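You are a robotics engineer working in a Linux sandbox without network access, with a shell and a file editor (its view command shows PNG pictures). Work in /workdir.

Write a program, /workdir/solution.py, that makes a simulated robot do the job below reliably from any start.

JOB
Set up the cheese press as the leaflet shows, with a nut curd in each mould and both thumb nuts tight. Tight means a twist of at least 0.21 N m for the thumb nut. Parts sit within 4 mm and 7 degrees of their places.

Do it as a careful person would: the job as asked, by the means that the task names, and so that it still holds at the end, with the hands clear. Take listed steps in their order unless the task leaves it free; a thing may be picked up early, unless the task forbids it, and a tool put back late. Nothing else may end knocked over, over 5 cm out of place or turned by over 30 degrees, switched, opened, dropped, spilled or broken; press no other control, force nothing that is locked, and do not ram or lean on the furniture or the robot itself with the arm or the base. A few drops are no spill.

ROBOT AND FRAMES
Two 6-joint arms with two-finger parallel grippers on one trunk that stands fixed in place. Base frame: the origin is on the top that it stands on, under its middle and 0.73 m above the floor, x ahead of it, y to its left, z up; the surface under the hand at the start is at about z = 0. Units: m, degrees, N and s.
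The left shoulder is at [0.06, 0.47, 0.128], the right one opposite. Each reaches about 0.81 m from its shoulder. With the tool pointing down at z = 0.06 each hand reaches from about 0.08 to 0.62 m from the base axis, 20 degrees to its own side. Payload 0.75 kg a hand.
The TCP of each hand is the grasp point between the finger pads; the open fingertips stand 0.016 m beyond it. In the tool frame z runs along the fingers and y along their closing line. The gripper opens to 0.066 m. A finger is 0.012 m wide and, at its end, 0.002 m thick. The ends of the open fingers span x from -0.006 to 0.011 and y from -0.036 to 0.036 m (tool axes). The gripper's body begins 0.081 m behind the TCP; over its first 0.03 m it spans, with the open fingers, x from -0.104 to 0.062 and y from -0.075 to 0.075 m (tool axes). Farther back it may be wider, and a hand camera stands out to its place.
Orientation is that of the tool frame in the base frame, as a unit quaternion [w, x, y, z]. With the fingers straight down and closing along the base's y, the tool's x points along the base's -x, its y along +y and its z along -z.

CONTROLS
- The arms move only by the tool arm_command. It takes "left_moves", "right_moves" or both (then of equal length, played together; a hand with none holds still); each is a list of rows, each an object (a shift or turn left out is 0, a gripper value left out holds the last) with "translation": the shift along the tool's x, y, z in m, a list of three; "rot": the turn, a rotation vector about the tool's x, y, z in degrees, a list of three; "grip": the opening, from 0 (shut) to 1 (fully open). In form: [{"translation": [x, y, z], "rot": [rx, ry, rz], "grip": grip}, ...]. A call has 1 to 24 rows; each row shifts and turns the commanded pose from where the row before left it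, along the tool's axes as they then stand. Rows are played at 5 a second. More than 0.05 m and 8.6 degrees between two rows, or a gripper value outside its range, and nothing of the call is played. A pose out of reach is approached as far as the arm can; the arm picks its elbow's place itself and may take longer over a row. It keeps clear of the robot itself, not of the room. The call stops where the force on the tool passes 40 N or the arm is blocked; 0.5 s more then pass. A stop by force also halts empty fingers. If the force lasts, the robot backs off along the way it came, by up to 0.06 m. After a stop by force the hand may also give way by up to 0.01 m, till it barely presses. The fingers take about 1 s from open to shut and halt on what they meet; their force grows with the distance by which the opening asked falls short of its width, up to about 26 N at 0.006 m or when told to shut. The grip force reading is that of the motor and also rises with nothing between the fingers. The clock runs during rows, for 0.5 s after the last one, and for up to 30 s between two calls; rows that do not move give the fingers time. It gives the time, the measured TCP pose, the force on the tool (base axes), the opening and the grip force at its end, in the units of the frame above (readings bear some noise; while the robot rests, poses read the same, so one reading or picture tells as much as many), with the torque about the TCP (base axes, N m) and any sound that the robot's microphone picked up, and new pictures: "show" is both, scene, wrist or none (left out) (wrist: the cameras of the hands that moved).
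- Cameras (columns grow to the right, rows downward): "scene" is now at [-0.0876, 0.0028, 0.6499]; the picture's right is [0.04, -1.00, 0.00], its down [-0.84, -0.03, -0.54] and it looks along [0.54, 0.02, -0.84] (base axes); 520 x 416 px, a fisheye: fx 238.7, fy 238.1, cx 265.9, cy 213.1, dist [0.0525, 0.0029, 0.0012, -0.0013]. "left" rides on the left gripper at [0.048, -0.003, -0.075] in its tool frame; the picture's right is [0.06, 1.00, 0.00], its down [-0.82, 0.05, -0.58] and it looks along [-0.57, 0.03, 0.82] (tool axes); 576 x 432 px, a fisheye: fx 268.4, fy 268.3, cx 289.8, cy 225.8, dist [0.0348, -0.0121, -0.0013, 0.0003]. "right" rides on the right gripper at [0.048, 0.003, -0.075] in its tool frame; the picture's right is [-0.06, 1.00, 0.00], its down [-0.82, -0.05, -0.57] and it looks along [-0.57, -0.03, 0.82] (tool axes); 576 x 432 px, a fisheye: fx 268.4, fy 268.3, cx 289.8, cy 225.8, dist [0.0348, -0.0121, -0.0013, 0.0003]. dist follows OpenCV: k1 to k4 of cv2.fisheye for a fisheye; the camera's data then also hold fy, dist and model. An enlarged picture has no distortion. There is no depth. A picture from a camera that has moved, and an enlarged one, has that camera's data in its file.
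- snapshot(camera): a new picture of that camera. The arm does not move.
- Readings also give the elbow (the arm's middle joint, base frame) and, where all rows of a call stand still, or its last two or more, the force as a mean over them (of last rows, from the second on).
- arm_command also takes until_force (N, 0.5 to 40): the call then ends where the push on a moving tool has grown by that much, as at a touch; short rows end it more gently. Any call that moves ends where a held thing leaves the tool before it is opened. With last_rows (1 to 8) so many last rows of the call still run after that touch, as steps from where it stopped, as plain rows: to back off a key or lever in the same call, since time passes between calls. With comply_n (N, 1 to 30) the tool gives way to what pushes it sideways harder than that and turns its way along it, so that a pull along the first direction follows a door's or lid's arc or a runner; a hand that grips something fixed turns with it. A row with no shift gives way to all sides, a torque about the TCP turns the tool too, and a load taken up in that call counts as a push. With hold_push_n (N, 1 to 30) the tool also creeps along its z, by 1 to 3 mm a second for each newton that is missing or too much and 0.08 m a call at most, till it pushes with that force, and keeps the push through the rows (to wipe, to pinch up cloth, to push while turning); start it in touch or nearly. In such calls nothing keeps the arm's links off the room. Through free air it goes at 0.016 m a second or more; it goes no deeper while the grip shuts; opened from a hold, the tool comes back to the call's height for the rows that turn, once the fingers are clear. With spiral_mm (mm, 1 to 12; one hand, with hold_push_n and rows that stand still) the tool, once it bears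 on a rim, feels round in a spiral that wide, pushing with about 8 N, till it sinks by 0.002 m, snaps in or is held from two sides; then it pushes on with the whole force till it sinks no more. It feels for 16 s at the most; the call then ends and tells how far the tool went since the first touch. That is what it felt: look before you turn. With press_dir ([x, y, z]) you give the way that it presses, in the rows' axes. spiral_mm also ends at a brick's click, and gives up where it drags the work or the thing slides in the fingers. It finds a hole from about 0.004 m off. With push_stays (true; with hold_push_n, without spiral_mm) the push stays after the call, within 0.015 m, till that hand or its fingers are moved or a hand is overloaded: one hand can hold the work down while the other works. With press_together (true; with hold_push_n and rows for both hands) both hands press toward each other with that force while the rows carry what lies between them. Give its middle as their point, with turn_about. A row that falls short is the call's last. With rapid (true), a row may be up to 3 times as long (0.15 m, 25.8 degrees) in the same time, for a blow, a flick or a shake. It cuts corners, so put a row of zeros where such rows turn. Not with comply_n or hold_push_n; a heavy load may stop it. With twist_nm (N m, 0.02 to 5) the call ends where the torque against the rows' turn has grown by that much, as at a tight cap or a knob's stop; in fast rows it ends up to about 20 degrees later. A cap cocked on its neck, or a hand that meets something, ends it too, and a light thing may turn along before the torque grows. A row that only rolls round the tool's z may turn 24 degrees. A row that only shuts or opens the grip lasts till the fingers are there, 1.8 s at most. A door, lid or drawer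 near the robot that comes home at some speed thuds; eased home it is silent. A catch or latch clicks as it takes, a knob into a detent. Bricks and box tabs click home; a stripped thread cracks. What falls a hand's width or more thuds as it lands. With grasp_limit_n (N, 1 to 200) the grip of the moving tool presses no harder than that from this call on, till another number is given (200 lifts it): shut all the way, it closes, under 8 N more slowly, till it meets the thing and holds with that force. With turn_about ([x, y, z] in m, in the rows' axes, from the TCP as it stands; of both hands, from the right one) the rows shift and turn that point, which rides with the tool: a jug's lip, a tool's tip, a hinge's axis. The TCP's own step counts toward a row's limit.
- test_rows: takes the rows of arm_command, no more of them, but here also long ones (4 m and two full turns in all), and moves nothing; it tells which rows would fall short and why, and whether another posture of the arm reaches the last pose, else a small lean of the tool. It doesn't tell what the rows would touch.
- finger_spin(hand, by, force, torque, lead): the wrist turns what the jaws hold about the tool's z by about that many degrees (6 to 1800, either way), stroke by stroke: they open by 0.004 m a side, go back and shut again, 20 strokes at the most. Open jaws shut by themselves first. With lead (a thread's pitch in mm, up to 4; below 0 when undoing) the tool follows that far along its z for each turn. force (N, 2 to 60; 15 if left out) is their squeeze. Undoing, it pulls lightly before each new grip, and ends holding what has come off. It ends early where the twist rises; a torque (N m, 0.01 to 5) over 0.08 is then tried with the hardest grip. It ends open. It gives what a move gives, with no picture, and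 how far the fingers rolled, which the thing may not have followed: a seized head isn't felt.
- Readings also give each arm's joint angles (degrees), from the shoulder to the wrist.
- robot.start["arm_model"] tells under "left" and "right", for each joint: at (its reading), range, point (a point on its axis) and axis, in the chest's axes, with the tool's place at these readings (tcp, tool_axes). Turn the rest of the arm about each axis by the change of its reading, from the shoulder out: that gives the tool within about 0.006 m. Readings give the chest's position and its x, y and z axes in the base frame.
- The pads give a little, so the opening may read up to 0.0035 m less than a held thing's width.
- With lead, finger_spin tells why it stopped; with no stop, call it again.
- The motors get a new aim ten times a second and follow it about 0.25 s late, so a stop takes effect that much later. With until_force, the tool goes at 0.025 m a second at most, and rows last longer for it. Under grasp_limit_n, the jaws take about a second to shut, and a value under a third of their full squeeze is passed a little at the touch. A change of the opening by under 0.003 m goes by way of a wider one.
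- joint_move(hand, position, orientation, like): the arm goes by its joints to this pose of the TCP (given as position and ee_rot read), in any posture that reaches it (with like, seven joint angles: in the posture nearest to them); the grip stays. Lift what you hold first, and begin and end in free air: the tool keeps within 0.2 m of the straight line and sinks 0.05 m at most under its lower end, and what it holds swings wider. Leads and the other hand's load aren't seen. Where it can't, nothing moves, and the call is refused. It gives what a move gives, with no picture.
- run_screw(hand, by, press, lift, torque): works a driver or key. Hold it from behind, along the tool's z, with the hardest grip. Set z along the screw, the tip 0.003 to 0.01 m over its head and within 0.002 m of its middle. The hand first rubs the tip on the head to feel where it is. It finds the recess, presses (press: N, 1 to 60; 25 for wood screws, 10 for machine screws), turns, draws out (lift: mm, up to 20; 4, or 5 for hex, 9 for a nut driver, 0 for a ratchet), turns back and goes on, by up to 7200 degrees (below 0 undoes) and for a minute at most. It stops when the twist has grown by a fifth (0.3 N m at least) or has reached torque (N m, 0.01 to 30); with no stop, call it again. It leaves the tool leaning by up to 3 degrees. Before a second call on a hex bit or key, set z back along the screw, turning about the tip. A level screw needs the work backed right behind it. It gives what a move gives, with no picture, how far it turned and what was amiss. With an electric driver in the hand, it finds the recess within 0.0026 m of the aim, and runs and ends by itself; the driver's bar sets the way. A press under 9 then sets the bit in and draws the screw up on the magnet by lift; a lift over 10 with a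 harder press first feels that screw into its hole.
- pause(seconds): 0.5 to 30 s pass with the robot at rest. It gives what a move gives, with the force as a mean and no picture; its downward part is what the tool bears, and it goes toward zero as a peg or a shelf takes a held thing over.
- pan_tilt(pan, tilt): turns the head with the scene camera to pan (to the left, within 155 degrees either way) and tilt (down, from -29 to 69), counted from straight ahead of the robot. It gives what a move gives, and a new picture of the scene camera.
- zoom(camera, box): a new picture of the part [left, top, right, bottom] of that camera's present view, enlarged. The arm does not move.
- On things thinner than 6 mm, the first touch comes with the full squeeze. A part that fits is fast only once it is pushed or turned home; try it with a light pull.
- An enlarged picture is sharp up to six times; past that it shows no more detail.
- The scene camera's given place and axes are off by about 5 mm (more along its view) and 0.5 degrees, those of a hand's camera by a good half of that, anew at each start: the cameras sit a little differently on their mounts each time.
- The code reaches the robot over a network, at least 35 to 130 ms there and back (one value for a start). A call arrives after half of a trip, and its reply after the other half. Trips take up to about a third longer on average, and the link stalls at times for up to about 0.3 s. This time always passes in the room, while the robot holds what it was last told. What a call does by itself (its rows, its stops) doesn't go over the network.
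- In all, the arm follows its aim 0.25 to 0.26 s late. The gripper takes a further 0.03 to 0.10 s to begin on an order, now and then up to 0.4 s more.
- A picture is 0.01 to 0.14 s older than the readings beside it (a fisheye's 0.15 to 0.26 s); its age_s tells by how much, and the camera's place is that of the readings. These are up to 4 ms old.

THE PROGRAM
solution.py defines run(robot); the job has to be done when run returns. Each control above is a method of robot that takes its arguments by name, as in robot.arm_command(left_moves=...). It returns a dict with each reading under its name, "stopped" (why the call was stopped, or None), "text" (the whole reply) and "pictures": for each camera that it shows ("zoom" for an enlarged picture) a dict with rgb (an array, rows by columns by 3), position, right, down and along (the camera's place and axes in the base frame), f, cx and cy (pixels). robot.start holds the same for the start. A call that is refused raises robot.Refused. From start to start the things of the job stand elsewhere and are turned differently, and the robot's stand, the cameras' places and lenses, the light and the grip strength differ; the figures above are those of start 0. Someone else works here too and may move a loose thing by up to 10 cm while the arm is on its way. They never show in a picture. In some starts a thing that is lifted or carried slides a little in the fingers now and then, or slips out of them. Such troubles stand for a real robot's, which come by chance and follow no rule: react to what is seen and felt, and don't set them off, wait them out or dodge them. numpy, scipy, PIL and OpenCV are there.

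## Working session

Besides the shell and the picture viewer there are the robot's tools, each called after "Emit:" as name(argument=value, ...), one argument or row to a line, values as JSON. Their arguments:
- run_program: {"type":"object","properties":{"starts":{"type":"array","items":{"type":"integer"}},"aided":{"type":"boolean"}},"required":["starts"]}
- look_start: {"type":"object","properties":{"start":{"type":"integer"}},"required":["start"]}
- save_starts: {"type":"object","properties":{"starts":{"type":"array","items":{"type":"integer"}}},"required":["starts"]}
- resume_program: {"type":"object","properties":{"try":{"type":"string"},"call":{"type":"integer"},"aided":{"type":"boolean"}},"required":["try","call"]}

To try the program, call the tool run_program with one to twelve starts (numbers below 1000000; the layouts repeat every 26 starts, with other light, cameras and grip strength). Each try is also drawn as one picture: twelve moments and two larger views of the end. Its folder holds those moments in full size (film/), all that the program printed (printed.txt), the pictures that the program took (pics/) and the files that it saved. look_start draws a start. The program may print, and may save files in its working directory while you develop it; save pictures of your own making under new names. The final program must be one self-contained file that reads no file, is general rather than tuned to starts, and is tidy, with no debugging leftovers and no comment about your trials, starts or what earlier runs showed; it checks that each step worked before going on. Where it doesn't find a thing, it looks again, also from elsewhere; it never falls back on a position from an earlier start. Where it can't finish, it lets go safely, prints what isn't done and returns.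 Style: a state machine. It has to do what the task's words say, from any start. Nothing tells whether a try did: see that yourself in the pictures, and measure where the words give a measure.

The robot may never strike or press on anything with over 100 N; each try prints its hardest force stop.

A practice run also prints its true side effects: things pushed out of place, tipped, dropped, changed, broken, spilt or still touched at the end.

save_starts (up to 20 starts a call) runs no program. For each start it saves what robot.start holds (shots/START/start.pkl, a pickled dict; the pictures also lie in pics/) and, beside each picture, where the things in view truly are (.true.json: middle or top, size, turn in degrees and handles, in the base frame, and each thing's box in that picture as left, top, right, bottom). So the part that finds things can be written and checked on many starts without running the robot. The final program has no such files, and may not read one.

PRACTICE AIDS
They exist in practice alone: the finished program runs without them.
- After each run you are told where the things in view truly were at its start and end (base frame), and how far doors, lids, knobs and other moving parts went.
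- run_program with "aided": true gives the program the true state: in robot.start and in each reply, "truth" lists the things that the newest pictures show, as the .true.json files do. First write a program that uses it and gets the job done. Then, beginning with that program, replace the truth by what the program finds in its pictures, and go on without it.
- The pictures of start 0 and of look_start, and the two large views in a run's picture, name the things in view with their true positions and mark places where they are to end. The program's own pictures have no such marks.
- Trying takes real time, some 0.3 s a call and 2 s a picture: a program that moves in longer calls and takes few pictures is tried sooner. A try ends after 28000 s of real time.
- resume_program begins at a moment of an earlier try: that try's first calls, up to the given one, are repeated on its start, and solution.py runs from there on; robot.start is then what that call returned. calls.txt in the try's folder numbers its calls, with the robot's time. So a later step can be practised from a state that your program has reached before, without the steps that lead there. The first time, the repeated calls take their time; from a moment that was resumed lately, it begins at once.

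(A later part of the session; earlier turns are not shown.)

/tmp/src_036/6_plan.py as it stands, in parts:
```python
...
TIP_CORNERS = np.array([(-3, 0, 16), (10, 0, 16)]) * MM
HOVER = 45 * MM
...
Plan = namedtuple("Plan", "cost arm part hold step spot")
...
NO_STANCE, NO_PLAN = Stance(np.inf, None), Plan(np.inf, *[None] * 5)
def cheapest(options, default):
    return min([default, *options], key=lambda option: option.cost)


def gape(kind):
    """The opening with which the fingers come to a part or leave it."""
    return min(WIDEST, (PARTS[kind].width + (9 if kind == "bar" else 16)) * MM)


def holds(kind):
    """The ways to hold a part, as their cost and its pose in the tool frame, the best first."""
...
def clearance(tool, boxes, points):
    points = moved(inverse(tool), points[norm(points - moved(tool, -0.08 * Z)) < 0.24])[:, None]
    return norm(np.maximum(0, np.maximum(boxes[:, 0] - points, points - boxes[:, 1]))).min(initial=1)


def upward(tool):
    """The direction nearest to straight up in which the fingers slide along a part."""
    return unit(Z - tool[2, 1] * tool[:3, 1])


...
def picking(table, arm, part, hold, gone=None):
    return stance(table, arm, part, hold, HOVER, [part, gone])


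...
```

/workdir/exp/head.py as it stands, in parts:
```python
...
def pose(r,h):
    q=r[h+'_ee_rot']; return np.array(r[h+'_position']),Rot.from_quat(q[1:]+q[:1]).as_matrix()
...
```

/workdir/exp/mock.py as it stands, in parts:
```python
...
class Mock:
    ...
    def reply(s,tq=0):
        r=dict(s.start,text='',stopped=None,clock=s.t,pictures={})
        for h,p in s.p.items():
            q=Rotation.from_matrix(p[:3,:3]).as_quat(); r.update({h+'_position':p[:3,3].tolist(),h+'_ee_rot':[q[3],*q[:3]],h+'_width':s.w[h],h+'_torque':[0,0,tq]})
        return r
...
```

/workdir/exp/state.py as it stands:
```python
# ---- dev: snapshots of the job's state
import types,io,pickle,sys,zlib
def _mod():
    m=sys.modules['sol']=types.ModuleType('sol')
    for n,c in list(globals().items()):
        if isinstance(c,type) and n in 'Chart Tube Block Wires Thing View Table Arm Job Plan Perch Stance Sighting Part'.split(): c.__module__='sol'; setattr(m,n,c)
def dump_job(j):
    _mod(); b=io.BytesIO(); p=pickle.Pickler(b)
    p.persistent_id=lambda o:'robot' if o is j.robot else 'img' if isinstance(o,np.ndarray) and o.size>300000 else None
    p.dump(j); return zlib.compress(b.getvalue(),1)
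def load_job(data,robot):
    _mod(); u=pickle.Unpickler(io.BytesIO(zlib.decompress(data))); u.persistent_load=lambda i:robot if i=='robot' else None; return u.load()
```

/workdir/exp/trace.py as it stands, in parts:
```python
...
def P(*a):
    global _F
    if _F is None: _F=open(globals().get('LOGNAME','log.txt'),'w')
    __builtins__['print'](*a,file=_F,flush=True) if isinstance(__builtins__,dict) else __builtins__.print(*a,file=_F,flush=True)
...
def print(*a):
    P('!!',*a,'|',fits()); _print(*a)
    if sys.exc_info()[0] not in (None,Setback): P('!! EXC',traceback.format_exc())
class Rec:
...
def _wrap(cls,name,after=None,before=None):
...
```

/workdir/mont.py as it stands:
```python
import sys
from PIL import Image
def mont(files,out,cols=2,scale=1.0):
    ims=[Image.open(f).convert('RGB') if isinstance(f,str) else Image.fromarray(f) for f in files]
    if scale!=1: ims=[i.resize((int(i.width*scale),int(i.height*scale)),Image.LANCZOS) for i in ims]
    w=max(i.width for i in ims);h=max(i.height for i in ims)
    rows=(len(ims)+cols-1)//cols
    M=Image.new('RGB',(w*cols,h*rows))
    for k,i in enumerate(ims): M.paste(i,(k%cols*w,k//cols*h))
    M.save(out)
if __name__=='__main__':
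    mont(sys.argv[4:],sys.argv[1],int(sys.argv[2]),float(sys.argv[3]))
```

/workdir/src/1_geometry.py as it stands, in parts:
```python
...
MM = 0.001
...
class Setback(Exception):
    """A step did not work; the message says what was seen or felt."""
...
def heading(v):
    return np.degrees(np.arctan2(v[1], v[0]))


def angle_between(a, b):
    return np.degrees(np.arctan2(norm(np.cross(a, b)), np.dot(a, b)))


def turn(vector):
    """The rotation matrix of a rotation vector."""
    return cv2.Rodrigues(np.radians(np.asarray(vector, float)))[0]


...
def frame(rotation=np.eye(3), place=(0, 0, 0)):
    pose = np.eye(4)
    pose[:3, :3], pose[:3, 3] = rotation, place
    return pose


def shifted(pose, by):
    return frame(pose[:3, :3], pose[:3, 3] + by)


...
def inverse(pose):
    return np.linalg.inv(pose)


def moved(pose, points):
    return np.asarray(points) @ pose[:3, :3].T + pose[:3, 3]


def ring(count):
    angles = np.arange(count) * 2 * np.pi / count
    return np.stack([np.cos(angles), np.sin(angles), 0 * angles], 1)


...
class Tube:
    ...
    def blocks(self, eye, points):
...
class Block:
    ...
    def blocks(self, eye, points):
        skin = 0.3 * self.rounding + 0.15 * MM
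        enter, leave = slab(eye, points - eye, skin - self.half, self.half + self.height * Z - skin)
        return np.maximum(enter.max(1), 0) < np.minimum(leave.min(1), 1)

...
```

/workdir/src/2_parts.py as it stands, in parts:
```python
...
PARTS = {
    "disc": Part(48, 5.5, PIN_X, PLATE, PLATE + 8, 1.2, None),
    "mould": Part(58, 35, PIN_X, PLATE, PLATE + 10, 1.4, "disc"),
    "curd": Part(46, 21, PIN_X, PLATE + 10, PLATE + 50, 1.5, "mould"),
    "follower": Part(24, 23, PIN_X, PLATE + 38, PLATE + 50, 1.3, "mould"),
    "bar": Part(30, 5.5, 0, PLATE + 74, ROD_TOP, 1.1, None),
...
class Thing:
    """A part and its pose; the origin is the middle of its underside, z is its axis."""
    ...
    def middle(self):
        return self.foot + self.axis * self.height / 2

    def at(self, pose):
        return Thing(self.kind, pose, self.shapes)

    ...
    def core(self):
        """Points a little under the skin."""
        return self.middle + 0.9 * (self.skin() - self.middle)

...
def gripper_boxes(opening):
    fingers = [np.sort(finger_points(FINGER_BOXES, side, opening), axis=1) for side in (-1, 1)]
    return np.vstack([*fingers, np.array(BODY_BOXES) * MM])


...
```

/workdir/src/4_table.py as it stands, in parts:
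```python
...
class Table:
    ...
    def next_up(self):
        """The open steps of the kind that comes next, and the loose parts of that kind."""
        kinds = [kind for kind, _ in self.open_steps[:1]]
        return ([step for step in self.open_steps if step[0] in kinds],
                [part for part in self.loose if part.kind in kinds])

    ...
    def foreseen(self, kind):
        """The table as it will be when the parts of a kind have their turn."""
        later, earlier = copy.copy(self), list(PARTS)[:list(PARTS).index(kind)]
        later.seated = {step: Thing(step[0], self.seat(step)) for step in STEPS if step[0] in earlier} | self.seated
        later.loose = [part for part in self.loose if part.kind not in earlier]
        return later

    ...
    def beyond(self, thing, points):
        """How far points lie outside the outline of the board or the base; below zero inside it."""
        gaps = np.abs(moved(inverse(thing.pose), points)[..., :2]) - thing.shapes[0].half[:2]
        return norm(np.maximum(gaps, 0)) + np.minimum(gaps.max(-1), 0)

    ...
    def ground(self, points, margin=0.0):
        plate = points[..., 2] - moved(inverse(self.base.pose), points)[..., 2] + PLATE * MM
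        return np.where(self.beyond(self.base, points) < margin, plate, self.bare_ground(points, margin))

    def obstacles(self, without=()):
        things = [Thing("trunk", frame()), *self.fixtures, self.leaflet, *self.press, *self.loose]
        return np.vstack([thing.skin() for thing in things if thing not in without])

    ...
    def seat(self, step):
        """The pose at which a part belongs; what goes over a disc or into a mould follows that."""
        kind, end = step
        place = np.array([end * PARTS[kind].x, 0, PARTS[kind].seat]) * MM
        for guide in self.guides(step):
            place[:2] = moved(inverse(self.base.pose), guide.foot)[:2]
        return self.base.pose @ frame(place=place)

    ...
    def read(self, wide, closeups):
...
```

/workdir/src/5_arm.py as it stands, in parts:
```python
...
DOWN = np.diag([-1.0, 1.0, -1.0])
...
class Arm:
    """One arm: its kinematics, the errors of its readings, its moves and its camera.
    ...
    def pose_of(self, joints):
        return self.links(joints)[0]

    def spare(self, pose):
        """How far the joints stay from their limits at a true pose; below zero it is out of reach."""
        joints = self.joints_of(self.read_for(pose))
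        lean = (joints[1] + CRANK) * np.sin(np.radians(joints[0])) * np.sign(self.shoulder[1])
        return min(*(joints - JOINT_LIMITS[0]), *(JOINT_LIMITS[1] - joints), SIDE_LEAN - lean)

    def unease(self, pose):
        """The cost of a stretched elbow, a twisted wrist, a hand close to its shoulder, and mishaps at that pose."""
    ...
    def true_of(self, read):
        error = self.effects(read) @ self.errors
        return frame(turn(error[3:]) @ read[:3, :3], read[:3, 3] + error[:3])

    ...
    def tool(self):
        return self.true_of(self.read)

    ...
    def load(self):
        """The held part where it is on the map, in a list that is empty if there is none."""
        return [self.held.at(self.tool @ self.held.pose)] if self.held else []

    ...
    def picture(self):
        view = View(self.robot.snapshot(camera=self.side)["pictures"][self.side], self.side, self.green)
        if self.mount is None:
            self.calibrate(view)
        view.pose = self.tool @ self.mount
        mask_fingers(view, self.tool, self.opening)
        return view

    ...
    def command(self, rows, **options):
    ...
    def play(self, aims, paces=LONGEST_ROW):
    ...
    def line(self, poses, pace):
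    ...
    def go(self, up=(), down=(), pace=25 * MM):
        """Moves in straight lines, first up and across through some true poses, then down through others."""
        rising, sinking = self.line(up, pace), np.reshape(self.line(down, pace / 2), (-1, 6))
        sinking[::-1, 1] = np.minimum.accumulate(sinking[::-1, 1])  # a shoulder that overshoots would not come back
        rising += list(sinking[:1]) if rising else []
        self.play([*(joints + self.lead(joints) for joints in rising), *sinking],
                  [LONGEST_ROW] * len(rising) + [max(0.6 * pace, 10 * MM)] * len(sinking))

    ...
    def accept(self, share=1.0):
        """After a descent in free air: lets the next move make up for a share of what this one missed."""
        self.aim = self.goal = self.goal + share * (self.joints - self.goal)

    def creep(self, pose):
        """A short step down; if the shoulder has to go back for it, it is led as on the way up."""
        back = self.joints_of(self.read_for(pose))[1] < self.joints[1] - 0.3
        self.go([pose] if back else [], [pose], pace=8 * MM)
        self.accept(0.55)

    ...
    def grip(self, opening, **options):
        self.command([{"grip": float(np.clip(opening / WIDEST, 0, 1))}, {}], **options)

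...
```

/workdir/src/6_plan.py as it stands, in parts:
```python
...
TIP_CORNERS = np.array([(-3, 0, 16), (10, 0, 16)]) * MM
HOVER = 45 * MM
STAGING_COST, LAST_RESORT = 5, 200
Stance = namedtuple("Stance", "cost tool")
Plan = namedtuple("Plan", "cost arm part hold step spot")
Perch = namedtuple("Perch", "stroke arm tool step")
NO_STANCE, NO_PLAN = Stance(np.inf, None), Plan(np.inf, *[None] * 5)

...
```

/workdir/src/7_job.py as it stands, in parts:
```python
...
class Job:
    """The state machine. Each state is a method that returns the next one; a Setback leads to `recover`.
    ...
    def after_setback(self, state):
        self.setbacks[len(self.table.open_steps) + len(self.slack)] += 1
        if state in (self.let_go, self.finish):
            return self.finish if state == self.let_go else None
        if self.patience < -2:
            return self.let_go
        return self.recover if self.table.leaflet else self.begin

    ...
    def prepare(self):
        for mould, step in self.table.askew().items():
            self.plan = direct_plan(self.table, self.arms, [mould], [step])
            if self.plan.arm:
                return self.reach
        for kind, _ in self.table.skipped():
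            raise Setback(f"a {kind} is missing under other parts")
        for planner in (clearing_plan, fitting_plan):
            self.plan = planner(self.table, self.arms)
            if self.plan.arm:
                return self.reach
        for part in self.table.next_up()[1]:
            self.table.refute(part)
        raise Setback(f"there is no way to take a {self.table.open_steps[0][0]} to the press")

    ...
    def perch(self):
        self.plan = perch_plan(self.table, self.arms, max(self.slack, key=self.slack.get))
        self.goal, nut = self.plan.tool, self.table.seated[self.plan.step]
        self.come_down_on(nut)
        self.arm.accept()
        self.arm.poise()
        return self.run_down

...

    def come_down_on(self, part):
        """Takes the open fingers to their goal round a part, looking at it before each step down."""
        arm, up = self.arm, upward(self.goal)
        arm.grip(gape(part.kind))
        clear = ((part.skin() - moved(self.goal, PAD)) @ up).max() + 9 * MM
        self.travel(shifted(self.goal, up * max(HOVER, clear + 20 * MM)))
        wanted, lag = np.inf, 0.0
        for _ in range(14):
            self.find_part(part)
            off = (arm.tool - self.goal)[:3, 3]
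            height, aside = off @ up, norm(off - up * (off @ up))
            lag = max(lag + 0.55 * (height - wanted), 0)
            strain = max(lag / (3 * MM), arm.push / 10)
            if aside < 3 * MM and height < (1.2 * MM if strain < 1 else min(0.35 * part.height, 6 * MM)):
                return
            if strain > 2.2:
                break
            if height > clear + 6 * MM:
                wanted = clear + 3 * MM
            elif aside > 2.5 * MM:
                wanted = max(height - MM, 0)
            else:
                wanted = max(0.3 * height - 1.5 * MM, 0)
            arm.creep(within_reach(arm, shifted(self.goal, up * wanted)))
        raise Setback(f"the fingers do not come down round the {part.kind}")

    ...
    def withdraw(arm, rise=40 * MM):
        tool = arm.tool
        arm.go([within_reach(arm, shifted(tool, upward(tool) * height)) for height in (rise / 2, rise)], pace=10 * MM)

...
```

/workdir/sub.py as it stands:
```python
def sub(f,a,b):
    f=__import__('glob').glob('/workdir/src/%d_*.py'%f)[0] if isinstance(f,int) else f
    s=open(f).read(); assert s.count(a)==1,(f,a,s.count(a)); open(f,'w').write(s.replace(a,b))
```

```bash
cd /workdir; cp -r src /tmp/src_v51; cat > /tmp/e1.py <<'EOF'
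from sub import sub
sub(6,'''def perch_plan(''','''def dragging_plan(table, arms):
    """A plan to bring the fingertips just over a part that is too hemmed in to be grasped."""
    best = NO_PLAN
    for part, arm in itertools.product(table.next_up()[1], arms):
        above = part.at(shifted(part.pose, (PARTS[part.kind].width / 2 + 8) * MM * Z))
        for cost, hold in holds(part.kind):
            if cost < best.cost:
                cost += picking(table, arm, above, hold, part).cost
                best = cheapest([Plan(cost, arm, part, hold, None, above)], best)
    return best


def way_out(table, part):
    """The shift along the ground that gives a part the most room."""
    others, skin = cKDTree(table.obstacles([part])), part.skin()
    return max(ring(16) * 36 * MM, key=lambda shift: sum(others.query(skin + shift / n)[0].min() for n in (1, 2, 4)))


def perch_plan(''')
sub(7,'''                return self.reach
        for part in self.table.next_up()[1]:
''','''                return self.reach
        self.plan = dragging_plan(self.table, self.arms)
        if self.plan.arm:
            return self.drag
        for part in self.table.next_up()[1]:
''')
sub(7,'''    def put_aside(self):
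''','''    def drag(self):
        """Draws a part that is hemmed in out into the open, with the shut fingertips on its top."""
        arm, part = self.arm, self.plan.part
        self.goal = picking(self.table, arm, self.plan.spot, self.plan.hold, part).tool
        self.come_down_on(part)
        arm.grip(3 * MM)
        arm.wipe(way_out(self.table, part))
        self.table.astray.add(part.kind)
        return self.after_setback(self.drag)

    def put_aside(self):
''')
sub(5,'''    def poise(''','''    def wipe(self, shift):
        """Comes down till the fingertips press lightly, and keeps them pressing over a shift."""
        back = self.tool[:3, :3].T
        rows = [{}] * 10 + [{"translation": (back @ shift / 12).tolist()}] * 12 + [{}]
        self.command(rows, hold_push_n=4, press_dir=(back @ -Z).tolist())
        self.accept()

    def poise(''')
EOF
PYTHONPATH=. python3 /tmp/e1.py; cat build.py; cat exp/trace.py; cat exp/stop.py; awk '{print $1,$2,$4}' runs/052_start26005/calls.txt | sed -n '375,420p' | tr '\n' ';'
```

```text
import sys,glob,pickle
src=''.join(open(f).read() for f in sorted(glob.glob('/workdir/src/[1-9]_*.py')))
src=src.rstrip('\n')+'\n'
for f in sys.argv[1:]:
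    if ':' in f:
        d,n,name=f.split(':'); F=open(d+'/states.pkl','rb')
        while True:
            a,b,data=pickle.load(F)
            if a==int(n) and b==name: break
        src+='\nSTATES=globals().get("STATES",[])+[(%r,%r,%s)]\n'%(data,name,n); continue
    if f=='exp/trace.py': src+='\n\n'+open('exp/state.py').read()
    src+='\n\n'+open(f).read()
open('/workdir/solution.py','w').write(src)
compile(src,'solution.py','exec')
print(len(src.splitlines()),'lines')
# ---- dev tracing
import pickle,time,sys,traceback,os
np.set_printoptions(precision=1,suppress=True,linewidth=200)
_F=None
def P(*a):
    global _F
    if _F is None: _F=open(globals().get('LOGNAME','log.txt'),'w')
    __builtins__['print'](*a,file=_F,flush=True) if isinstance(__builtins__,dict) else __builtins__.print(*a,file=_F,flush=True)
_print=print
def print(*a):
    P('!!',*a,'|',fits()); _print(*a)
    if sys.exc_info()[0] not in (None,Setback): P('!! EXC',traceback.format_exc())
class Rec:
    def __init__(s,robot):
        s.r=robot; s.Refused=robot.Refused; s.start=robot.start; s.n=globals().get('N0',0); s.clock=0; s.f=open('rec.pkl','wb'); s.put('start',{},robot.start); Rec.me=s
    def put(s,name,k,r):
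        if isinstance(r,dict):
            s.clock=r.get('clock',s.clock)
            r=dict(r); r['pictures']={c:{**p,'rgb':cv2.imencode('.png',p['rgb'],[cv2.IMWRITE_PNG_COMPRESSION,1])[1]} for c,p in (r.get('pictures') or {}).items()}
        pickle.dump((name,k,r),s.f); s.f.flush()
    def __getattr__(s,name):
        def call(**k):
            s.n+=1
            try: r=getattr(s.r,name)(**k)
            except s.Refused as e: s.put(name,k,str(e)); raise
            s.put(name,k,r)
            extra=[l for l in r['text'].split('\n') if not l.startswith(('left_','right_','chest','head','clock','stops so','left joints','right joints'))]
            if name not in('snapshot','zoom','pan_tilt') and extra: P('      TEXT',s.n,name,extra)
            return r
        return call
def _wrap(cls,name,after=None,before=None):
    if not hasattr(cls,name): return
    f=getattr(cls,name)
    def g(s,*a,**k):
        if before: before(s,*a,**k)
        r=f(s,*a,**k)
        if after: after(s,r,*a,**k)
        return r
    g.__name__=name; setattr(cls,name,g)
FITS=[]
def _fit(s,r,views,things,spread,pivot,others=(),*a,**k):
    s.tag='%s:%.2f/%d%s'%(things[0].kind if len(things)==1 else 'all' if things[0].kind=='board' else 'press',s.support,s.count,str((moved(s.motion,pivot)-pivot)*1000).replace(' ',',').replace(',,',',').replace('[,','['))
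    FITS.append(s.tag)
    if 'ONFIT' in globals(): ONFIT(s,views,things,others)
_wrap(Fit,'__init__',_fit)
def fits():
    t=' '.join(FITS[-7:]); FITS.clear(); return t
_S=open('states.pkl','wb')
def _enter(j,name):
    FITS.clear(); P('[%d %.0fs] %s'%(Rec.me.n,Rec.me.clock,name)); pickle.dump((Rec.me.n,name,dump_job(j)),_S); _S.flush()
wrap=lambda a:(a+180.0)%360.0-180.0
def rel(j):
    r=inverse(j.seat)@j.arm.load[0].pose
    return 'rel %s tilt %s%s'%(r[:3,3]*1000,np.degrees(r[:2,2]),' yaw %.2f'%(wrap(2*heading(r[:3,0]))/2) if j.kind=='bar' else '')
for _n in 'begin survey search reach grasp lift square_up carry align lower perch run_down tighten leave release recover put_aside finish'.split():
    _wrap(Job,_n,before=lambda s,_n=_n:_enter(s,_n))
_wrap(Job,'prepare',lambda s,r:r==s.reach and P('== %s %s %s cost %.1f at %s tilt %.0f pitch %.0f x %.0f spot %s'%(s.kind,s.plan.step,s.arm.side,s.plan.cost,s.plan.part.foot*1000,angle_between(Z,s.plan.part.axis),angle_between(-Z,s.plan.hold[:3,2]),s.plan.hold[0,3]*1000,s.plan.spot and s.plan.spot.foot*1000)))
_wrap(Job,'find_part',lambda s,r,p:P('   part',Rec.me.n,'off',(inverse(s.goal)@s.arm.tool)[:3,3]*1000,fits()))
_wrap(Job,'lift',lambda s,r:P('   held',Rec.me.n,'w %.1f'%(s.arm.opening*1000),s.arm.held.foot*1000,np.degrees(s.arm.held.axis[:2]),fits()))
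_wrap(Job,'measure',lambda s,r:P('   meas',Rec.me.n,rel(s),'miss %.1f'%(s.miss*1000),'held',s.arm.held.foot*1000,fits()))
def _cg(s,r):
    c=sys._getframe(2).f_code.co_name
    if c in('lower','align'): P('     ',c,rel(s),'F',s.arm.reply[s.arm.side+'_wrist_force'])
_wrap(Job,'check_grip',_cg)
_wrap(Arm,'stir',before=lambda s,r:P('      lower STIR rel [%.1f] tilt'%(r*1000)))
_wrap(Job,'lower',lambda s,r:P('   end',Rec.me.n,rel(s),'held',s.arm.held.foot*1000,fits()))
_cm=colour_match
def colour_match(*a):
    r=_cm(*a); FITS.append('col%.2f'%r); return r
_wrap(Table,'check_seats',before=lambda s,c:(setattr(s,'_b',''.join(FITS[-1:])),FITS.clear(),setattr(s,'_d',set(s.doubtful))),after=lambda s,r,c:P('   seat',s._d,'OK' if not s.doubtful else 'NOT SEEN %s'%s.doubtful,s._b,' '.join(f.split('[')[0].replace(':0.',':').replace('col0.','c') for f in FITS),[(k[0][0]+str(k[1]),*np.round(moved(inverse(s.base.pose),p.foot)*1000,1).tolist()) for k,p in s.seated.items()][-3:]))
def _sv(s,r):
    now={}
    for p in [s.base]+s.loose: now[(p.kind,*np.round(p.middle*1000).astype(int).tolist(),int(angle_between(Z,p.axis)))]=p
    old=getattr(s,'_old',{}); s._old=now
    P('   map',len(s.loose),'of',len(s.open_steps),[k for k in now if not any(k[0]==o[0] and np.abs(np.subtract(k[1:],o[1:])).max()<4 for o in old)])
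_wrap(Table,'survey',_sv); _wrap(Table,'look_for',lambda s,r,*a:_sv(s,r))
TW=[]
_wrap(Arm,'roll',lambda s,r,a,**k:TW.append('%.0f:%.2f/%.0f'%(a,r,s.opening*1000)))
def _es(s,r,*a):
    P('   stroke',Rec.me.n,' '.join(TW),'tool',moved(inverse(s.table.seated[s.plan.step].pose),s.arm.tool[:3,3])*1000); TW.clear()
_wrap(Job,'end_stroke',_es)
_wrap(Job,'perch',lambda s,r:P('== perch',s.plan.step,s.arm.side,'stroke %.0f'%s.plan.stroke,'lean %.0f'%angle_between(-Z,s.plan.tool[:3,2]),s.arm.joints))
def _resume(robot):
    j=load_job(STATE,robot); j.begin=getattr(j,STATE_NAME)
    for k,v in vars(Job(robot)).items(): vars(j).setdefault(k,v)
    j0=Job(robot)
    for o,n in zip([j.table,*j.arms],[j0.table,*j0.arms]):
        for k,v in vars(n).items(): vars(o).setdefault(k,v)
    for t in [*j.table.things,j.table.leaflet,*[a.held for a in j.arms if a.held]]: t.shapes=SHAPES[t.kind]
    if 'PATCH' in globals(): PATCH(j)
    j.run()
_run=run
def run(robot):
    global STATE,STATE_NAME,N0
    if 'STATES' in globals(): STATE,STATE_NAME,N0=min(STATES,key=lambda s:sum(norm(a.read[:3,3]-robot.start[a.side+'_position']) for a in load_job(s[0],robot).arms))
    try: _resume(Rec(robot)) if 'STATE' in globals() else _run(Rec(robot))
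    except Exception as e: P(traceback.format_exc()); _print('CRASH',repr(e)); raise SystemExit(1)
# stop after the next survey
_ch=Job.choose
def _stop(s):
    _stop.n+=1
    return None if _stop.n>=globals().get('STOPS',1) else _ch(s)
_stop.n=0; _stop.__name__='choose'; Job.choose=_stop
375 515.0 arm_command;376 515.8 arm_command;377 515.9 snapshot;378 518.3 arm_command;379 518.4 snapshot;380 520.2 arm_command;381 520.4 snapshot;382 521.7 arm_command;383 521.8 snapshot;384 523.2 arm_command;385 524.6 arm_command;386 524.7 snapshot;387 527.6 arm_command;388 529.0 arm_command;389 530.2 arm_command;390 532.0 arm_command;391 533.2 arm_command;392 538.7 arm_command;393 539.7 arm_command;394 541.5 arm_command;395 541.6 snapshot;396 541.9 snapshot;397 543.1 pan_tilt;398 543.2 zoom;399 543.3 zoom;400 543.4 zoom;401 543.5 zoom;402 543.6 zoom;403 543.8 zoom;404 543.9 zoom;405 544.0 zoom;406 574.1 snapshot;407 574.3 snapshot;408 575.5 pan_tilt;409 575.6 zoom;410 575.7 zoom;411 575.8 zoom;412 575.9 zoom;413 576.0 zoom;414 576.1 zoom;415 576.3 zoom;416 576.4 zoom;417 606.5 snapshot;418 606.7 snapshot;419 607.9 pan_tilt;420 608.1 zoom;
```

```bash
cd /workdir; sed -i "s/recover put_aside finish'/recover drag put_aside finish'/" exp/trace.py; cat >> exp/trace.py <<'EOF'
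_wrap(Arm,'wipe',before=lambda s,d:P('   wipe from',s.tool[:3,3]*1000,'by',d*1000,'F',s.push),after=lambda s,r,d:P('   wiped to',s.tool[:3,3]*1000,'F',s.reply[s.side+'_wrist_force']))
EOF
cat > exp/late.py <<'EOF'
_bg=Job.begin
def _late(s):
    r=_bg(s); t=s.table.foreseen(LATE); s.table.seated=t.seated; s.table.loose=[]; s.table.astray.add(LATE)
    return s.survey
_late.__name__='begin'; Job.begin=_late
LATE='bar'; STOPS=3
EOF
python3 build.py exp/trace.py exp/late.py exp/stop.py
```

```text
2162 lines
```

Emit:
resume_program(
  try="052_start26005",
  call=394,
)

```text
start 26005: the program ran to its end; ended at 691 s after 80 calls; force stops 0; side effects: none; picture: runs/053_start26005/film.png
truly, at the start (base frame, m): press base middle [0.305, -0.01, 0.083], turned -90.0 degrees; drain disc middle [0.192, 0.267, 0.015], turned 69.0 degrees; drain disc middle [0.194, -0.296, 0.015], turned 54.0 degrees; cheese mould middle [0.171, 0.165, 0.031], turned -23.0 degrees; cheese mould middle [0.192, -0.069, 0.035], turned -1.0 degrees; nut curd middle [0.43, 0.163, 0.024], turned -95.0 degrees; nut curd middle [0.435, -0.368, 0.024], turned 165.0 degrees; wooden follower middle [0.352, 0.294, 0.028], turned -120.0 degrees; wooden follower middle [0.281, -0.24, 0.028], turned -75.0 degrees; press spring middle [0.258, 0.363, 0.012], turned 88.0 degrees; press spring middle [0.269, -0.296, 0.022], turned 2.0 degrees; cross bar middle [0.425, -0.01, 0.016], turned -90.0 degrees; thumb nut middle [0.506, 0.329, 0.018], turned 129.0 degrees; thumb nut middle [0.491, -0.049, 0.018], turned 52.0 degrees; green prep board middle [0.35, -0.01, 0.005], turned -90.0 degrees; leaflet middle [0.623, -0.01, 0.133], turned -90.0 degrees
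truly, at the end (base frame, m): press base middle [0.305, -0.01, 0.083], turned -90.0 degrees; cheese mould middle [0.306, 0.032, 0.051], turned 32.0 degrees; cheese mould middle [0.305, -0.05, 0.051], turned -101.0 degrees; wooden follower middle [0.306, 0.032, 0.082], turned -110.0 degrees; wooden follower middle [0.306, -0.05, 0.082], turned -85.0 degrees; press spring middle [0.258, 0.363, 0.012], turned 88.0 degrees; press spring middle [0.269, -0.296, 0.022], turned 2.0 degrees; cross bar middle [0.374, -0.025, 0.016], turned -87.0 degrees; thumb nut middle [0.506, 0.329, 0.018], turned 129.0 degrees; thumb nut middle [0.491, -0.049, 0.018], turned 52.0 degrees; cream cloth middle [0.357, 0.5, 0.009], its own corners [[0.234, 0.405, 0.001], [0.241, 0.556, 0.001], [0.479, 0.601, 0.001], [0.478, 0.44, 0.001]], 43% lying open; red cloth middle [0.34, -0.514, 0.005], its own corners [[0.475, -0.444, 0.001], [0.468, -0.589, 0.001], [0.217, -0.615, 0.001], [0.21, -0.478, 0.001]], 56% lying open; green prep board middle [0.35, -0.01, 0.005], turned -90.0 degrees
```

```bash
cd /workdir; cut -c1-300 runs/053_start26005/log.txt
```

```text
[0 542s] begin
   seat set() OK base:0.73/564[0.,-0.,0.]  []
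   map 5 of 13 [('base', 301, -13, 83, 0), ('bar', 369, -28, 16, 0), ('spring', 255, 361, 12, 0), ('spring', 264, -299, 22, 0), ('nut', 503, 326, 18, 0), ('nut', 486, -52, 18, 0)]
[15 555s] survey
   seat set() OK base:0.84/478[-0.9,-0.9,-0.,] follower:79/109 c90 follower:72/84 c94 curd:00/1 c50 curd:00/4 c50 mould:83/252 c99 mould:76/194 c97 disc:00/0 c50 disc:00/0 c50 [('m-1', -40.2, -0.4, 16.0), ('d1', 41.0, 0.0, 16.0), ('d-1', -41.0, -0.0, 16.0)]
   map 5 of 5 []
[26 577s] drag
   part 31 off [-24.2   2.3 -36.2] all:0.75/365[2.3,-2.8,0.4] bar:0.92/115[0.3,-0.6,0.1] bar:0.94/111[0.3,-1.1,0.4] col0.53
   part 33 off [ 2.8 -0.3  7.1] all:0.75/298[0.2,0.3,0.4] bar:0.86/142[0.,-0.,-0.1] bar:0.86/139[0.,,0.,-0.2] col0.24
   wipe from [ 372.7 -107.1   45. ] by [36.  0.  0.] F 1.6
   wiped to [ 405.2 -108.2   29.7] F [-6.2, -3.5, 2.2]
[35 628s] recover
[39 634s] survey
   seat set() OK base:0.84/479[-0.,-0.1,-0.,] follower:81/113 c92 follower:74/93 c94 curd:00/1 c50 curd:00/2 c50 mould:83/252 c99 mould:76/194 c97 disc:00/0 c50 disc:00/0 c50 [('m-1', -40.2, -0.4, 16.0), ('d1', 41.0, -0.0, 16.0), ('d-1', -41.0, -0.0, 16.0)]
   map 5 of 5 []
[53 644s] drag
   part 58 off [ -2.4   3.6 -43.1] all:0.81/425[-1.5,2.1,-2.9] bar:0.92/137[0.2,-0.2,0.,] bar:0.94/138[0.1,-0.7,0.8] col0.76
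   part 60 off [-1.5  0.5 -0.7] all:0.81/306[0.2,0.4,0.1] bar:0.93/149[0.1,0.7,0.2] bar:0.94/149[0.,1.,0.5] col0.89
   wipe from [369.1  -7.1  51.8] by [36.  0.  0.] F 1.9
   wiped to [403.7  -4.9  27.3] F [-9.4, 10.8, 1.9]
[62 673s] recover
[66 679s] survey
   seat set() OK base:0.84/479[-0.,-0.,-0.] follower:80/113 c92 follower:74/95 c94 curd:00/1 c50 curd:00/1 c50 mould:82/252 c99 mould:76/194 c97 disc:00/0 c50 disc:00/0 c50 [('m-1', -40.2, -0.4, 16.0), ('d1', 41.0, -0.0, 16.0), ('d-1', -41.0, -0.0, 16.0)]
   map 5 of 5 []
```

```bash
cd /workdir; cat > exp/w2.py <<'EOF'
def _wipe(self,shift):
    _wipe.n+=1
    back=self.tool[:3,:3].T
    if _wipe.n==1:
        o=dict(hold_push_n=12,press_dir=(back@-Z).tolist())
        self.command([{}]*10,**o); P('   down',self.tool[:3,3]*1000,self.reply[self.side+'_wrist_force']); self.picture()
        for i in range(4):
            self.command([{"translation":(back@shift/24).tolist()}]*4+[{}],**o); P('   side',self.tool[:3,3]*1000,self.reply[self.side+'_wrist_force']); self.picture()
    else:
        t=self.true_of(self.pose_of(self.goal)); z0=self.tool[2,3]
        for d in range(3,60,3):
            self.go(down=[shifted(t,-d*MM*Z)]); P('   down',d,self.tool[:3,3]*1000,self.reply[self.side+'_wrist_force'])
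            if self.tool[2,3]>z0-d*MM+5*MM: break
        self.picture()
        for i in range(1,5):
            self.play(self.line([shifted(t,-d*MM*Z+shift*i/6)],2*MM)); P('   side',self.tool[:3,3]*1000,self.reply[self.side+'_wrist_force']); self.picture()
    self.accept()
_wipe.n=0; Arm.wipe=_wipe
EOF
python3 build.py exp/trace.py exp/late.py exp/stop.py exp/w2.py
```

```text
2182 lines
```

Emit:
resume_program(
  try="052_start26005",
  call=394,
)

```text
start 26005: the program ran to its end; ended at 704 s after 103 calls; force stops 0; side effects: none; picture: runs/054_start26005/film.png
truly, at the start (base frame, m): press base middle [0.305, -0.01, 0.083], turned -90.0 degrees; drain disc middle [0.192, 0.267, 0.015], turned 69.0 degrees; drain disc middle [0.194, -0.296, 0.015], turned 54.0 degrees; cheese mould middle [0.171, 0.165, 0.031], turned -23.0 degrees; cheese mould middle [0.192, -0.069, 0.035], turned -1.0 degrees; nut curd middle [0.43, 0.163, 0.024], turned -95.0 degrees; nut curd middle [0.435, -0.368, 0.024], turned 165.0 degrees; wooden follower middle [0.352, 0.294, 0.028], turned -120.0 degrees; wooden follower middle [0.281, -0.24, 0.028], turned -75.0 degrees; press spring middle [0.258, 0.363, 0.012], turned 88.0 degrees; press spring middle [0.269, -0.296, 0.022], turned 2.0 degrees; cross bar middle [0.425, -0.01, 0.016], turned -90.0 degrees; thumb nut middle [0.506, 0.329, 0.018], turned 129.0 degrees; thumb nut middle [0.491, -0.049, 0.018], turned 52.0 degrees; green prep board middle [0.35, -0.01, 0.005], turned -90.0 degrees; leaflet middle [0.623, -0.01, 0.133], turned -90.0 degrees
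truly, at the end (base frame, m): press base middle [0.305, -0.01, 0.083], turned -90.0 degrees; cheese mould middle [0.306, 0.032, 0.051], turned 32.0 degrees; cheese mould middle [0.306, -0.05, 0.051], turned -101.0 degrees; wooden follower middle [0.307, 0.032, 0.082], turned -110.0 degrees; wooden follower middle [0.306, -0.05, 0.082], turned -85.0 degrees; press spring middle [0.258, 0.363, 0.012], turned 88.0 degrees; press spring middle [0.269, -0.296, 0.022], turned 2.0 degrees; cross bar middle [0.375, -0.026, 0.016], turned -87.0 degrees; thumb nut middle [0.506, 0.329, 0.018], turned 129.0 degrees; thumb nut middle [0.491, -0.049, 0.018], turned 52.0 degrees; cream cloth middle [0.357, 0.5, 0.009], its own corners [[0.234, 0.405, 0.001], [0.241, 0.556, 0.001], [0.479, 0.601, 0.001], [0.478, 0.44, 0.001]], 43% lying open; red cloth middle [0.34, -0.514, 0.005], its own corners [[0.475, -0.444, 0.001], [0.468, -0.589, 0.001], [0.217, -0.615, 0.001], [0.21, -0.478, 0.001]], 56% lying open; green prep board middle [0.35, -0.01, 0.005], turned -90.0 degrees
```

```bash
cd /workdir; grep -v "seat set" runs/054_start26005/log.txt | cut -c1-200
```

```text
[0 542s] begin
   map 5 of 13 [('base', 301, -13, 83, 0), ('bar', 369, -28, 16, 0), ('spring', 255, 361, 12, 0), ('spring', 264, -299, 22, 0), ('nut', 503, 326, 18, 0), ('nut', 486, -52, 18, 0)]
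[15 555s] survey
   map 5 of 5 []
[26 576s] drag
   part 31 off [-24.6   1.4 -36.8] all:0.75/363[2.6,-3.3,-0.1] bar:0.93/115[0.3,-0.6,0.1] bar:0.94/111[0.3,-1.,,0.3] col0.54
   part 33 off [1.4 0.4 6.8] all:0.73/305[0.2,0.4,0.7] bar:0.88/144[0.,-0.,-0.1] bar:0.87/142[-0.,-0.,-0.1] col0.32
   down [ 373.5 -103.9   41.2] [-2.9, -1.6, 14.2]
   side [ 373.8 -103.7   41.2] [-12.2, -7.8, 15.3]
   side [ 378.4 -101.    41.1] [-13.3, -6.7, 14.1]
   side [383.2 -99.7  41.1] [-12.8, -6.1, 14.6]
   side [392.  -99.   41.5] [-6.4, 0.2, 12.9]
[44 631s] recover
[48 637s] survey
   map 5 of 5 []
[62 647s] drag
   part 67 off [ -2.4   3.  -42.6] all:0.79/428[-1.6,2.1,-2.7] bar:0.92/138[0.3,-0.1,0.,] bar:0.94/140[0.3,-0.6,0.8] col0.90
   part 69 off [-1.3 -0.2 -1.4] all:0.81/327[0.2,0.6,-0.6] bar:0.93/150[0.1,0.7,0.1] bar:0.93/150[0.,0.9,0.4] col0.97
   down 3 [369.2  -7.3  50.3] [1.7, -3.4, 1.8]
   down 6 [369.   -7.6  48.8] [0.7, -1.0, 2.0]
   down 9 [369.3  -7.9  46.7] [0.9, -1.0, 2.2]
   down 12 [369.5  -8.2  42.7] [1.6, -1.6, 3.8]
   down 15 [369.2  -7.6  39.7] [2.8, -3.1, 7.9]
   down 18 [369.2  -7.7  39.7] [2.6, -4.2, 14.1]
   side [371.4  -9.2  39.9] [-10.1, 12.0, 5.7]
   side [375.  -10.7  39.6] [-7.7, 8.6, 4.3]
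   side [381.2 -11.   39.7] [-10.3, 10.5, 4.7]
   side [389.  -11.1  40. ] [-8.5, 9.1, 4.2]
[85 685s] recover
[89 692s] survey
   map 5 of 5 []
```

```bash
cd /workdir; cp /tmp/src_v51/*.py src/; cat > /tmp/e1.py <<'EOF'
from sub import sub
sub(6,'''NO_STANCE, NO_PLAN =''','''Shove = namedtuple("Shove", "cost arm part tool shift")
NO_STANCE, NO_PLAN =''')
sub(6,'''HOVER = 45 * MM
''','''HOVER = 45 * MM
SHOVE_LENGTH, SHOVE_OPENING = 90 * MM, 4 * MM
''')
sub(6,'''def perch_plan(''','''def ways_out(table, part):
    """Where the fingertips can stand behind a part, and the shifts from there on which it meets nothing."""
    yaw = heading((part if part.kind == "bar" else table.base).pose[:3, 0])
    others = [thing for thing in table.things + table.fixtures if thing is not part]
    for way in ring(4) @ turn(Z * yaw).T:
        behind = part.middle + way * (((part.skin() - part.middle) @ way).min() - 16 * MM)
        behind[2] = table.ground(behind) + 5 * MM
        blocked = any(thing.blocks(part.middle, part.core() + way * SHOVE_LENGTH).any() for thing in others)
        if behind[2] < part.middle[2] + 2 * MM and not blocked:
            yield behind, way * SHOVE_LENGTH


def shoving_plan(table, arms):
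    """A plan to push a part that is too hemmed in to be grasped out into the open."""
    best, boxes = NO_PLAN, gripper_boxes(SHOVE_OPENING)
    for part in table.next_up()[1]:
        obstacles = table.obstacles([part])
        choices = itertools.product((0, -15, 15, -30, 30), range(0, 360, 15), ways_out(table, part), arms)
        for pitch, yaw, (behind, shift), arm in choices:
            tool = frame(turn(Z * (heading(shift) + yaw)) @ DOWN @ turn(Y * pitch), behind)
            tool = tool @ frame(place=-TIP_CORNERS.mean(0))
            way = [shifted(tool, shift * share + Z * rise) for share in np.linspace(0, 1, 7) for rise in (0, HOVER)]
            cost = abs(pitch) / 8 + arm.unease(tool) - 100 * table.beyond(table.base, part.skin() + shift).mean()
            if cost < best.cost and all(arm.spare(pose) > 0 for pose in way[:2] + way[-2:]):
                gap = min(clearance(pose, boxes, obstacles) for pose in way) / MM
                best = cheapest([Shove(cost + 20 / gap, arm, part, tool, shift)] if gap else [], best)
    return best


def perch_plan(''')
sub(7,'''        for planner in (clearing_plan, fitting_plan):
            self.plan = planner(self.table, self.arms)
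            if self.plan.arm:
                return self.reach
''','''        for planner, state in ((clearing_plan, self.reach), (fitting_plan, self.reach), (shoving_plan, self.shove)):
            self.plan = planner(self.table, self.arms)
            if self.plan.arm:
                return state
''')
sub(7,'''    def put_aside(self):
''','''    def shove(self):
        """Pushes a part that is hemmed in out into the open."""
        self.goal = self.plan.tool
        self.come_down_on(self.plan.part, SHOVE_OPENING)
        self.table.astray.add(self.kind)
        for share in np.linspace(0, 1, 8)[1:]:
            self.arm.creep(shifted(self.goal, share * self.plan.shift))
        self.withdraw(self.arm)
        raise Setback(f"the {self.kind} had to be pushed clear before it can be grasped")

    def put_aside(self):
''')
sub(7,'''        self.come_down_on(part)
''','''        self.come_down_on(part, gape(part.kind))
''')
sub(7,'''        self.come_down_on(nut)
''','''        self.come_down_on(nut, gape("nut"))
''')
sub(7,'''    def come_down_on(self, part):
        """Takes the open fingers to their goal round a part, looking at it before each step down."""
        arm, up = self.arm, upward(self.goal)
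        arm.grip(gape(part.kind))
''','''    def come_down_on(self, part, opening):
        """Takes the fingers to their goal at a part, looking at it before each step down."""
        arm, up = self.arm, upward(self.goal)
        arm.grip(opening)
''')
EOF
PYTHONPATH=. python3 /tmp/e1.py
sed -i "s/recover drag put_aside finish'/recover shove put_aside finish'/; /_wrap(Arm,'wipe'/d" exp/trace.py
cat >> exp/trace.py <<'EOF'
_wrap(Arm,'creep',lambda s,r,p:sys._getframe(2).f_code.co_name=='shove' and P('   shove',Rec.me.n,'off',(s.tool-p)[:3,3]*1000,'F',s.reply[s.side+'_wrist_force']))
EOF
cat > exp/near4.py <<'EOF'
exec(open('dev.py').read())
from multiprocessing import Pool
data=pickle.load(open('/tmp/bar213.pkl','rb'))
def show(t,job,p):
    t0=time.time(); n=len(list(ways_out(t,p))); s=shoving_plan(t,job.arms)
    if not s.arm: return 'ways',n,'NONE',round(time.time()-t0,1)
    return 'ways',n,round(s.cost,1),s.arm.side,(s.shift*1000).round()[:2],'yaw',round(heading(s.tool[:3,0])),'pitch',round(angle_between(-Z,s.tool[:3,2])),round(time.time()-t0,1)
def bar(a):
    dx,dy,yaw=a
    job=load_job(data,None); t=job.table
    bar=[p for p in t.loose if p.kind=='bar'][0]
    bar.pose=frame(turn(Z*(90+yaw)),t.base.foot+np.array([dx,dy,0])*MM)
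    gap=t.beyond(t.base,bar.skin()).min()/MM
    return a,round(gap,1),*show(t,job,bar)
def trial(a):
    kind,post,seed=a
    rng=np.random.default_rng(seed)
    job=load_job(data,None); t=job.table
    t.loose=[]; t.seated={}
    t=t.foreseen(kind)
    if kind!='bar' and rng.random()<.5:
        s=(kind,int(rng.choice([-1,1]))); t.seated[s]=Thing(kind,t.seat(s))
    S=(upright if post=='u' else toppled)(kind,5)
    while True:
        p=S[rng.integers(len(S))]
        p=p.at(shifted(p.pose,t.base.foot+np.array([rng.uniform(-.11,.11),rng.uniform(-.19,.19),0])))
        gap=t.beyond(t.base,p.skin()).min()/MM
        if 0<gap<6: break
    t.loose=[p]
    best=np.inf
    for c,h in holds(kind):
        for arm in job.arms:
            best=min(best,c+picking(t,arm,p,h).cost)
        if best<np.inf: return
    loc=moved(inverse(t.base.pose),p.middle)/MM
    return kind,post,round(gap,1),loc.round()[:2],round(heading(t.base.pose[:3,:3].T@p.axis)),*show(t,job,p)
with Pool(2) as P:
    for r in P.imap(bar,[(61,0,0),(62,-15,0),(69,-15,3),(69,-15,-3),(69,40,0),(74,40,0),(-61,0,0),(-69,-15,3),(-75,20,0)]): print(*r)
    for r in P.imap(trial,[(k,'t',s) for k in ('follower','spring','nut') for s in range(30)]):
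        if r: print(*r)
EOF
time timeout 550 python3 exp/near4.py
```

```text
(61, 0, 0) 0.9 ways 2 0.4 right [ 0. 90.] yaw 180 pitch 15 5.5
(62, -15, 0) 1.9 ways 2 -0.4 left [ -0. -90.] yaw 180 pitch 15 5.3
(69, -15, 3) 2.8 ways 2 -1.0 left [  5. -90.] yaw -177 pitch 15 4.6
(69, -15, -3) 3.3 ways 2 -1.5 left [ -5. -90.] yaw 177 pitch 15 4.4
(69, 40, 0) 9.0 ways 2 -2.4 right [ 0. 90.] yaw 165 pitch 15 4.2
(74, 40, 0) 14.0 ways 2 -3.1 right [ 0. 90.] yaw 165 pitch 15 3.3
(-61, 0, 0) 0.9 ways 2 0.8 left [ -0. -90.] yaw 0 pitch 15 7.1
(-69, -15, 3) 3.4 ways 2 -1.3 left [  5. -90.] yaw 3 pitch 15 5.0
(-75, 20, 0) 14.9 ways 2 -2.2 right [ 0. 90.] yaw 0 pitch 15 4.1
follower t 2.7 [-149.  -43.] 20 ways 2 -5.1 right [90.  0.] yaw 165 pitch 15 4.0
follower t 4.3 [-15.  68.] -30 ways 2 -0.1 left [-0. 90.] yaw 0 pitch 0 5.3
follower t 4.0 [-40.  70.] -130 ways 2 0.4 left [  0. -90.] yaw 0 pitch 15 5.5
follower t 2.3 [111.  69.] -15 ways 2 -4.4 left [-0. 90.] yaw 0 pitch 15 3.8
follower t 1.3 [-33.  67.] -50 ways 2 0.9 left [  0. -90.] yaw 0 pitch 15 5.4
follower t 0.8 [-92. -66.] 40 ways 2 -3.1 right [  0. -90.] yaw -180 pitch 15 4.0
follower t 1.0 [  8. -67.] 45 ways 2 3.6 right [-0. 90.] yaw 135 pitch 30 5.4
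follower t 4.8 [138.  68.] -105 ways 3 -7.3 left [-0. 90.] yaw 30 pitch 0 5.6
spring t 5.6 [-73. -61.] -15 ways 2 0.6 right [  0. -90.] yaw -180 pitch 15 6.1
spring t 1.9 [-35. -58.] -25 ways 2 7.3 right [-0. 90.] yaw 150 pitch 30 7.4
spring t 1.5 [-40. -60.] -70 ways 2 5.6 right [  0. -90.] yaw 150 pitch 30 7.2
spring t 3.4 [-104.  -61.] 30 ways 2 -2.4 right [  0. -90.] yaw -180 pitch 15 5.8
spring t 3.8 [-92.  57.] 5 ways 2 0.7 right [  0. -90.] yaw 0 pitch 30 6.9
spring t 0.6 [-138.   -3.] -55 ways 2 1.3 right [90.  0.] yaw 90 pitch 30 7.3
spring t 5.1 [65. 59.] 10 ways 2 2.2 left [-0. 90.] yaw 0 pitch 15 8.1
spring t 4.7 [-38. -63.] 45 ways 2 3.5 right [  0. -90.] yaw 150 pitch 15 6.9
spring t 0.2 [-15. -59.] -50 ways 2 9.0 right [-0. 90.] yaw 135 pitch 30 7.1
spring t 1.2 [13. 59.] -35 ways 2 3.9 left [  0. -90.] yaw 0 pitch 15 10.8
spring t 5.8 [108.  61.] 15 ways 2 -2.4 left [-0. 90.] yaw 0 pitch 15 6.0
spring t 4.0 [-139.  -11.] -75 ways 2 0.3 right [90.  0.] yaw 90 pitch 30 7.4
spring t 5.6 [-70. -62.] -25 ways 2 0.7 right [  0. -90.] yaw -180 pitch 15 5.3
spring t 4.6 [-142.   37.] 60 ways 2 -2.7 right [-90.  -0.] yaw 90 pitch 30 6.2
nut t 3.7 [145.  25.] 75 ways 2 -1.9 left [-90.  -0.] yaw -90 pitch 30 6.4
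nut t 1.9 [-15. -58.] -120 ways 2 14.0 right [  0. -90.] yaw 150 pitch 30 7.8
real	2m0.570s
user	3m45.975s
sys	0m0.691s
```

```bash
cd /workdir; sed -i 's/STOPS=3/STOPS=4/' exp/late.py; python3 build.py exp/trace.py exp/late.py exp/stop.py
```

```text
2165 lines
```

Emit:
resume_program(
  try="052_start26005",
  call=394,
)

```text
start 26005: the program ran to its end; ended at 580 s after 26 calls; force stops 0; side effects: none; picture: runs/055_start26005/film.png
truly, at the start (base frame, m): press base middle [0.305, -0.01, 0.083], turned -90.0 degrees; drain disc middle [0.192, 0.267, 0.015], turned 69.0 degrees; drain disc middle [0.194, -0.296, 0.015], turned 54.0 degrees; cheese mould middle [0.171, 0.165, 0.031], turned -23.0 degrees; cheese mould middle [0.192, -0.069, 0.035], turned -1.0 degrees; nut curd middle [0.43, 0.163, 0.024], turned -95.0 degrees; nut curd middle [0.435, -0.368, 0.024], turned 165.0 degrees; wooden follower middle [0.352, 0.294, 0.028], turned -120.0 degrees; wooden follower middle [0.281, -0.24, 0.028], turned -75.0 degrees; press spring middle [0.258, 0.363, 0.012], turned 88.0 degrees; press spring middle [0.269, -0.296, 0.022], turned 2.0 degrees; cross bar middle [0.425, -0.01, 0.016], turned -90.0 degrees; thumb nut middle [0.506, 0.329, 0.018], turned 129.0 degrees; thumb nut middle [0.491, -0.049, 0.018], turned 52.0 degrees; green prep board middle [0.35, -0.01, 0.005], turned -90.0 degrees; leaflet middle [0.623, -0.01, 0.133], turned -90.0 degrees
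truly, at the end (base frame, m): press base middle [0.305, -0.01, 0.083], turned -90.0 degrees; cheese mould middle [0.306, 0.032, 0.051], turned 32.0 degrees; cheese mould middle [0.305, -0.05, 0.051], turned -101.0 degrees; wooden follower middle [0.306, 0.032, 0.082], turned -110.0 degrees; wooden follower middle [0.306, -0.05, 0.082], turned -85.0 degrees; press spring middle [0.258, 0.363, 0.012], turned 88.0 degrees; press spring middle [0.269, -0.296, 0.022], turned 2.0 degrees; cross bar middle [0.374, -0.025, 0.016], turned -87.0 degrees; thumb nut middle [0.506, 0.329, 0.018], turned 129.0 degrees; thumb nut middle [0.491, -0.049, 0.018], turned 52.0 degrees; cream cloth middle [0.357, 0.5, 0.009], its own corners [[0.234, 0.405, 0.001], [0.241, 0.556, 0.001], [0.479, 0.601, 0.001], [0.478, 0.44, 0.001]], 43% lying open; red cloth middle [0.34, -0.514, 0.005], its own corners [[0.475, -0.444, 0.001], [0.468, -0.589, 0.001], [0.217, -0.615, 0.001], [0.21, -0.478, 0.001]], 56% lying open; green prep board middle [0.35, -0.01, 0.005], turned -90.0 degrees
Setback in shove: Can't pickle <class '<run_path>.Shove'>: import of module '<run_path>' failed
Setback in recover: Can't pickle <class '<run_path>.Shove'>: import of module '<run_path>' failed
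Setback in recover: Can't pickle <class '<run_path>.Shove'>: import of module '<run_path>' failed
Setback in recover: Can't pickle <class '<run_path>.Shove'>: import of module '<run_path>' failed
Setback in recover: Can't pickle <class '<run_path>.Shove'>: import of module '<run_path>' failed
Setback in recover: Can't pickle <class '<run_path>.Shove'>: import of module '<run_path>' failed
Setback in recover: Can't pickle <class '<run_path>.Shove'>: import of module '<run_path>' failed
Setback in recover: Can't pickle <class '<run_path>.Shove'>: import of module '<run_path>' failed
Setback in finish: Can't pickle <class '<run_path>.Shove'>: import of module '<run_path>' failed
```

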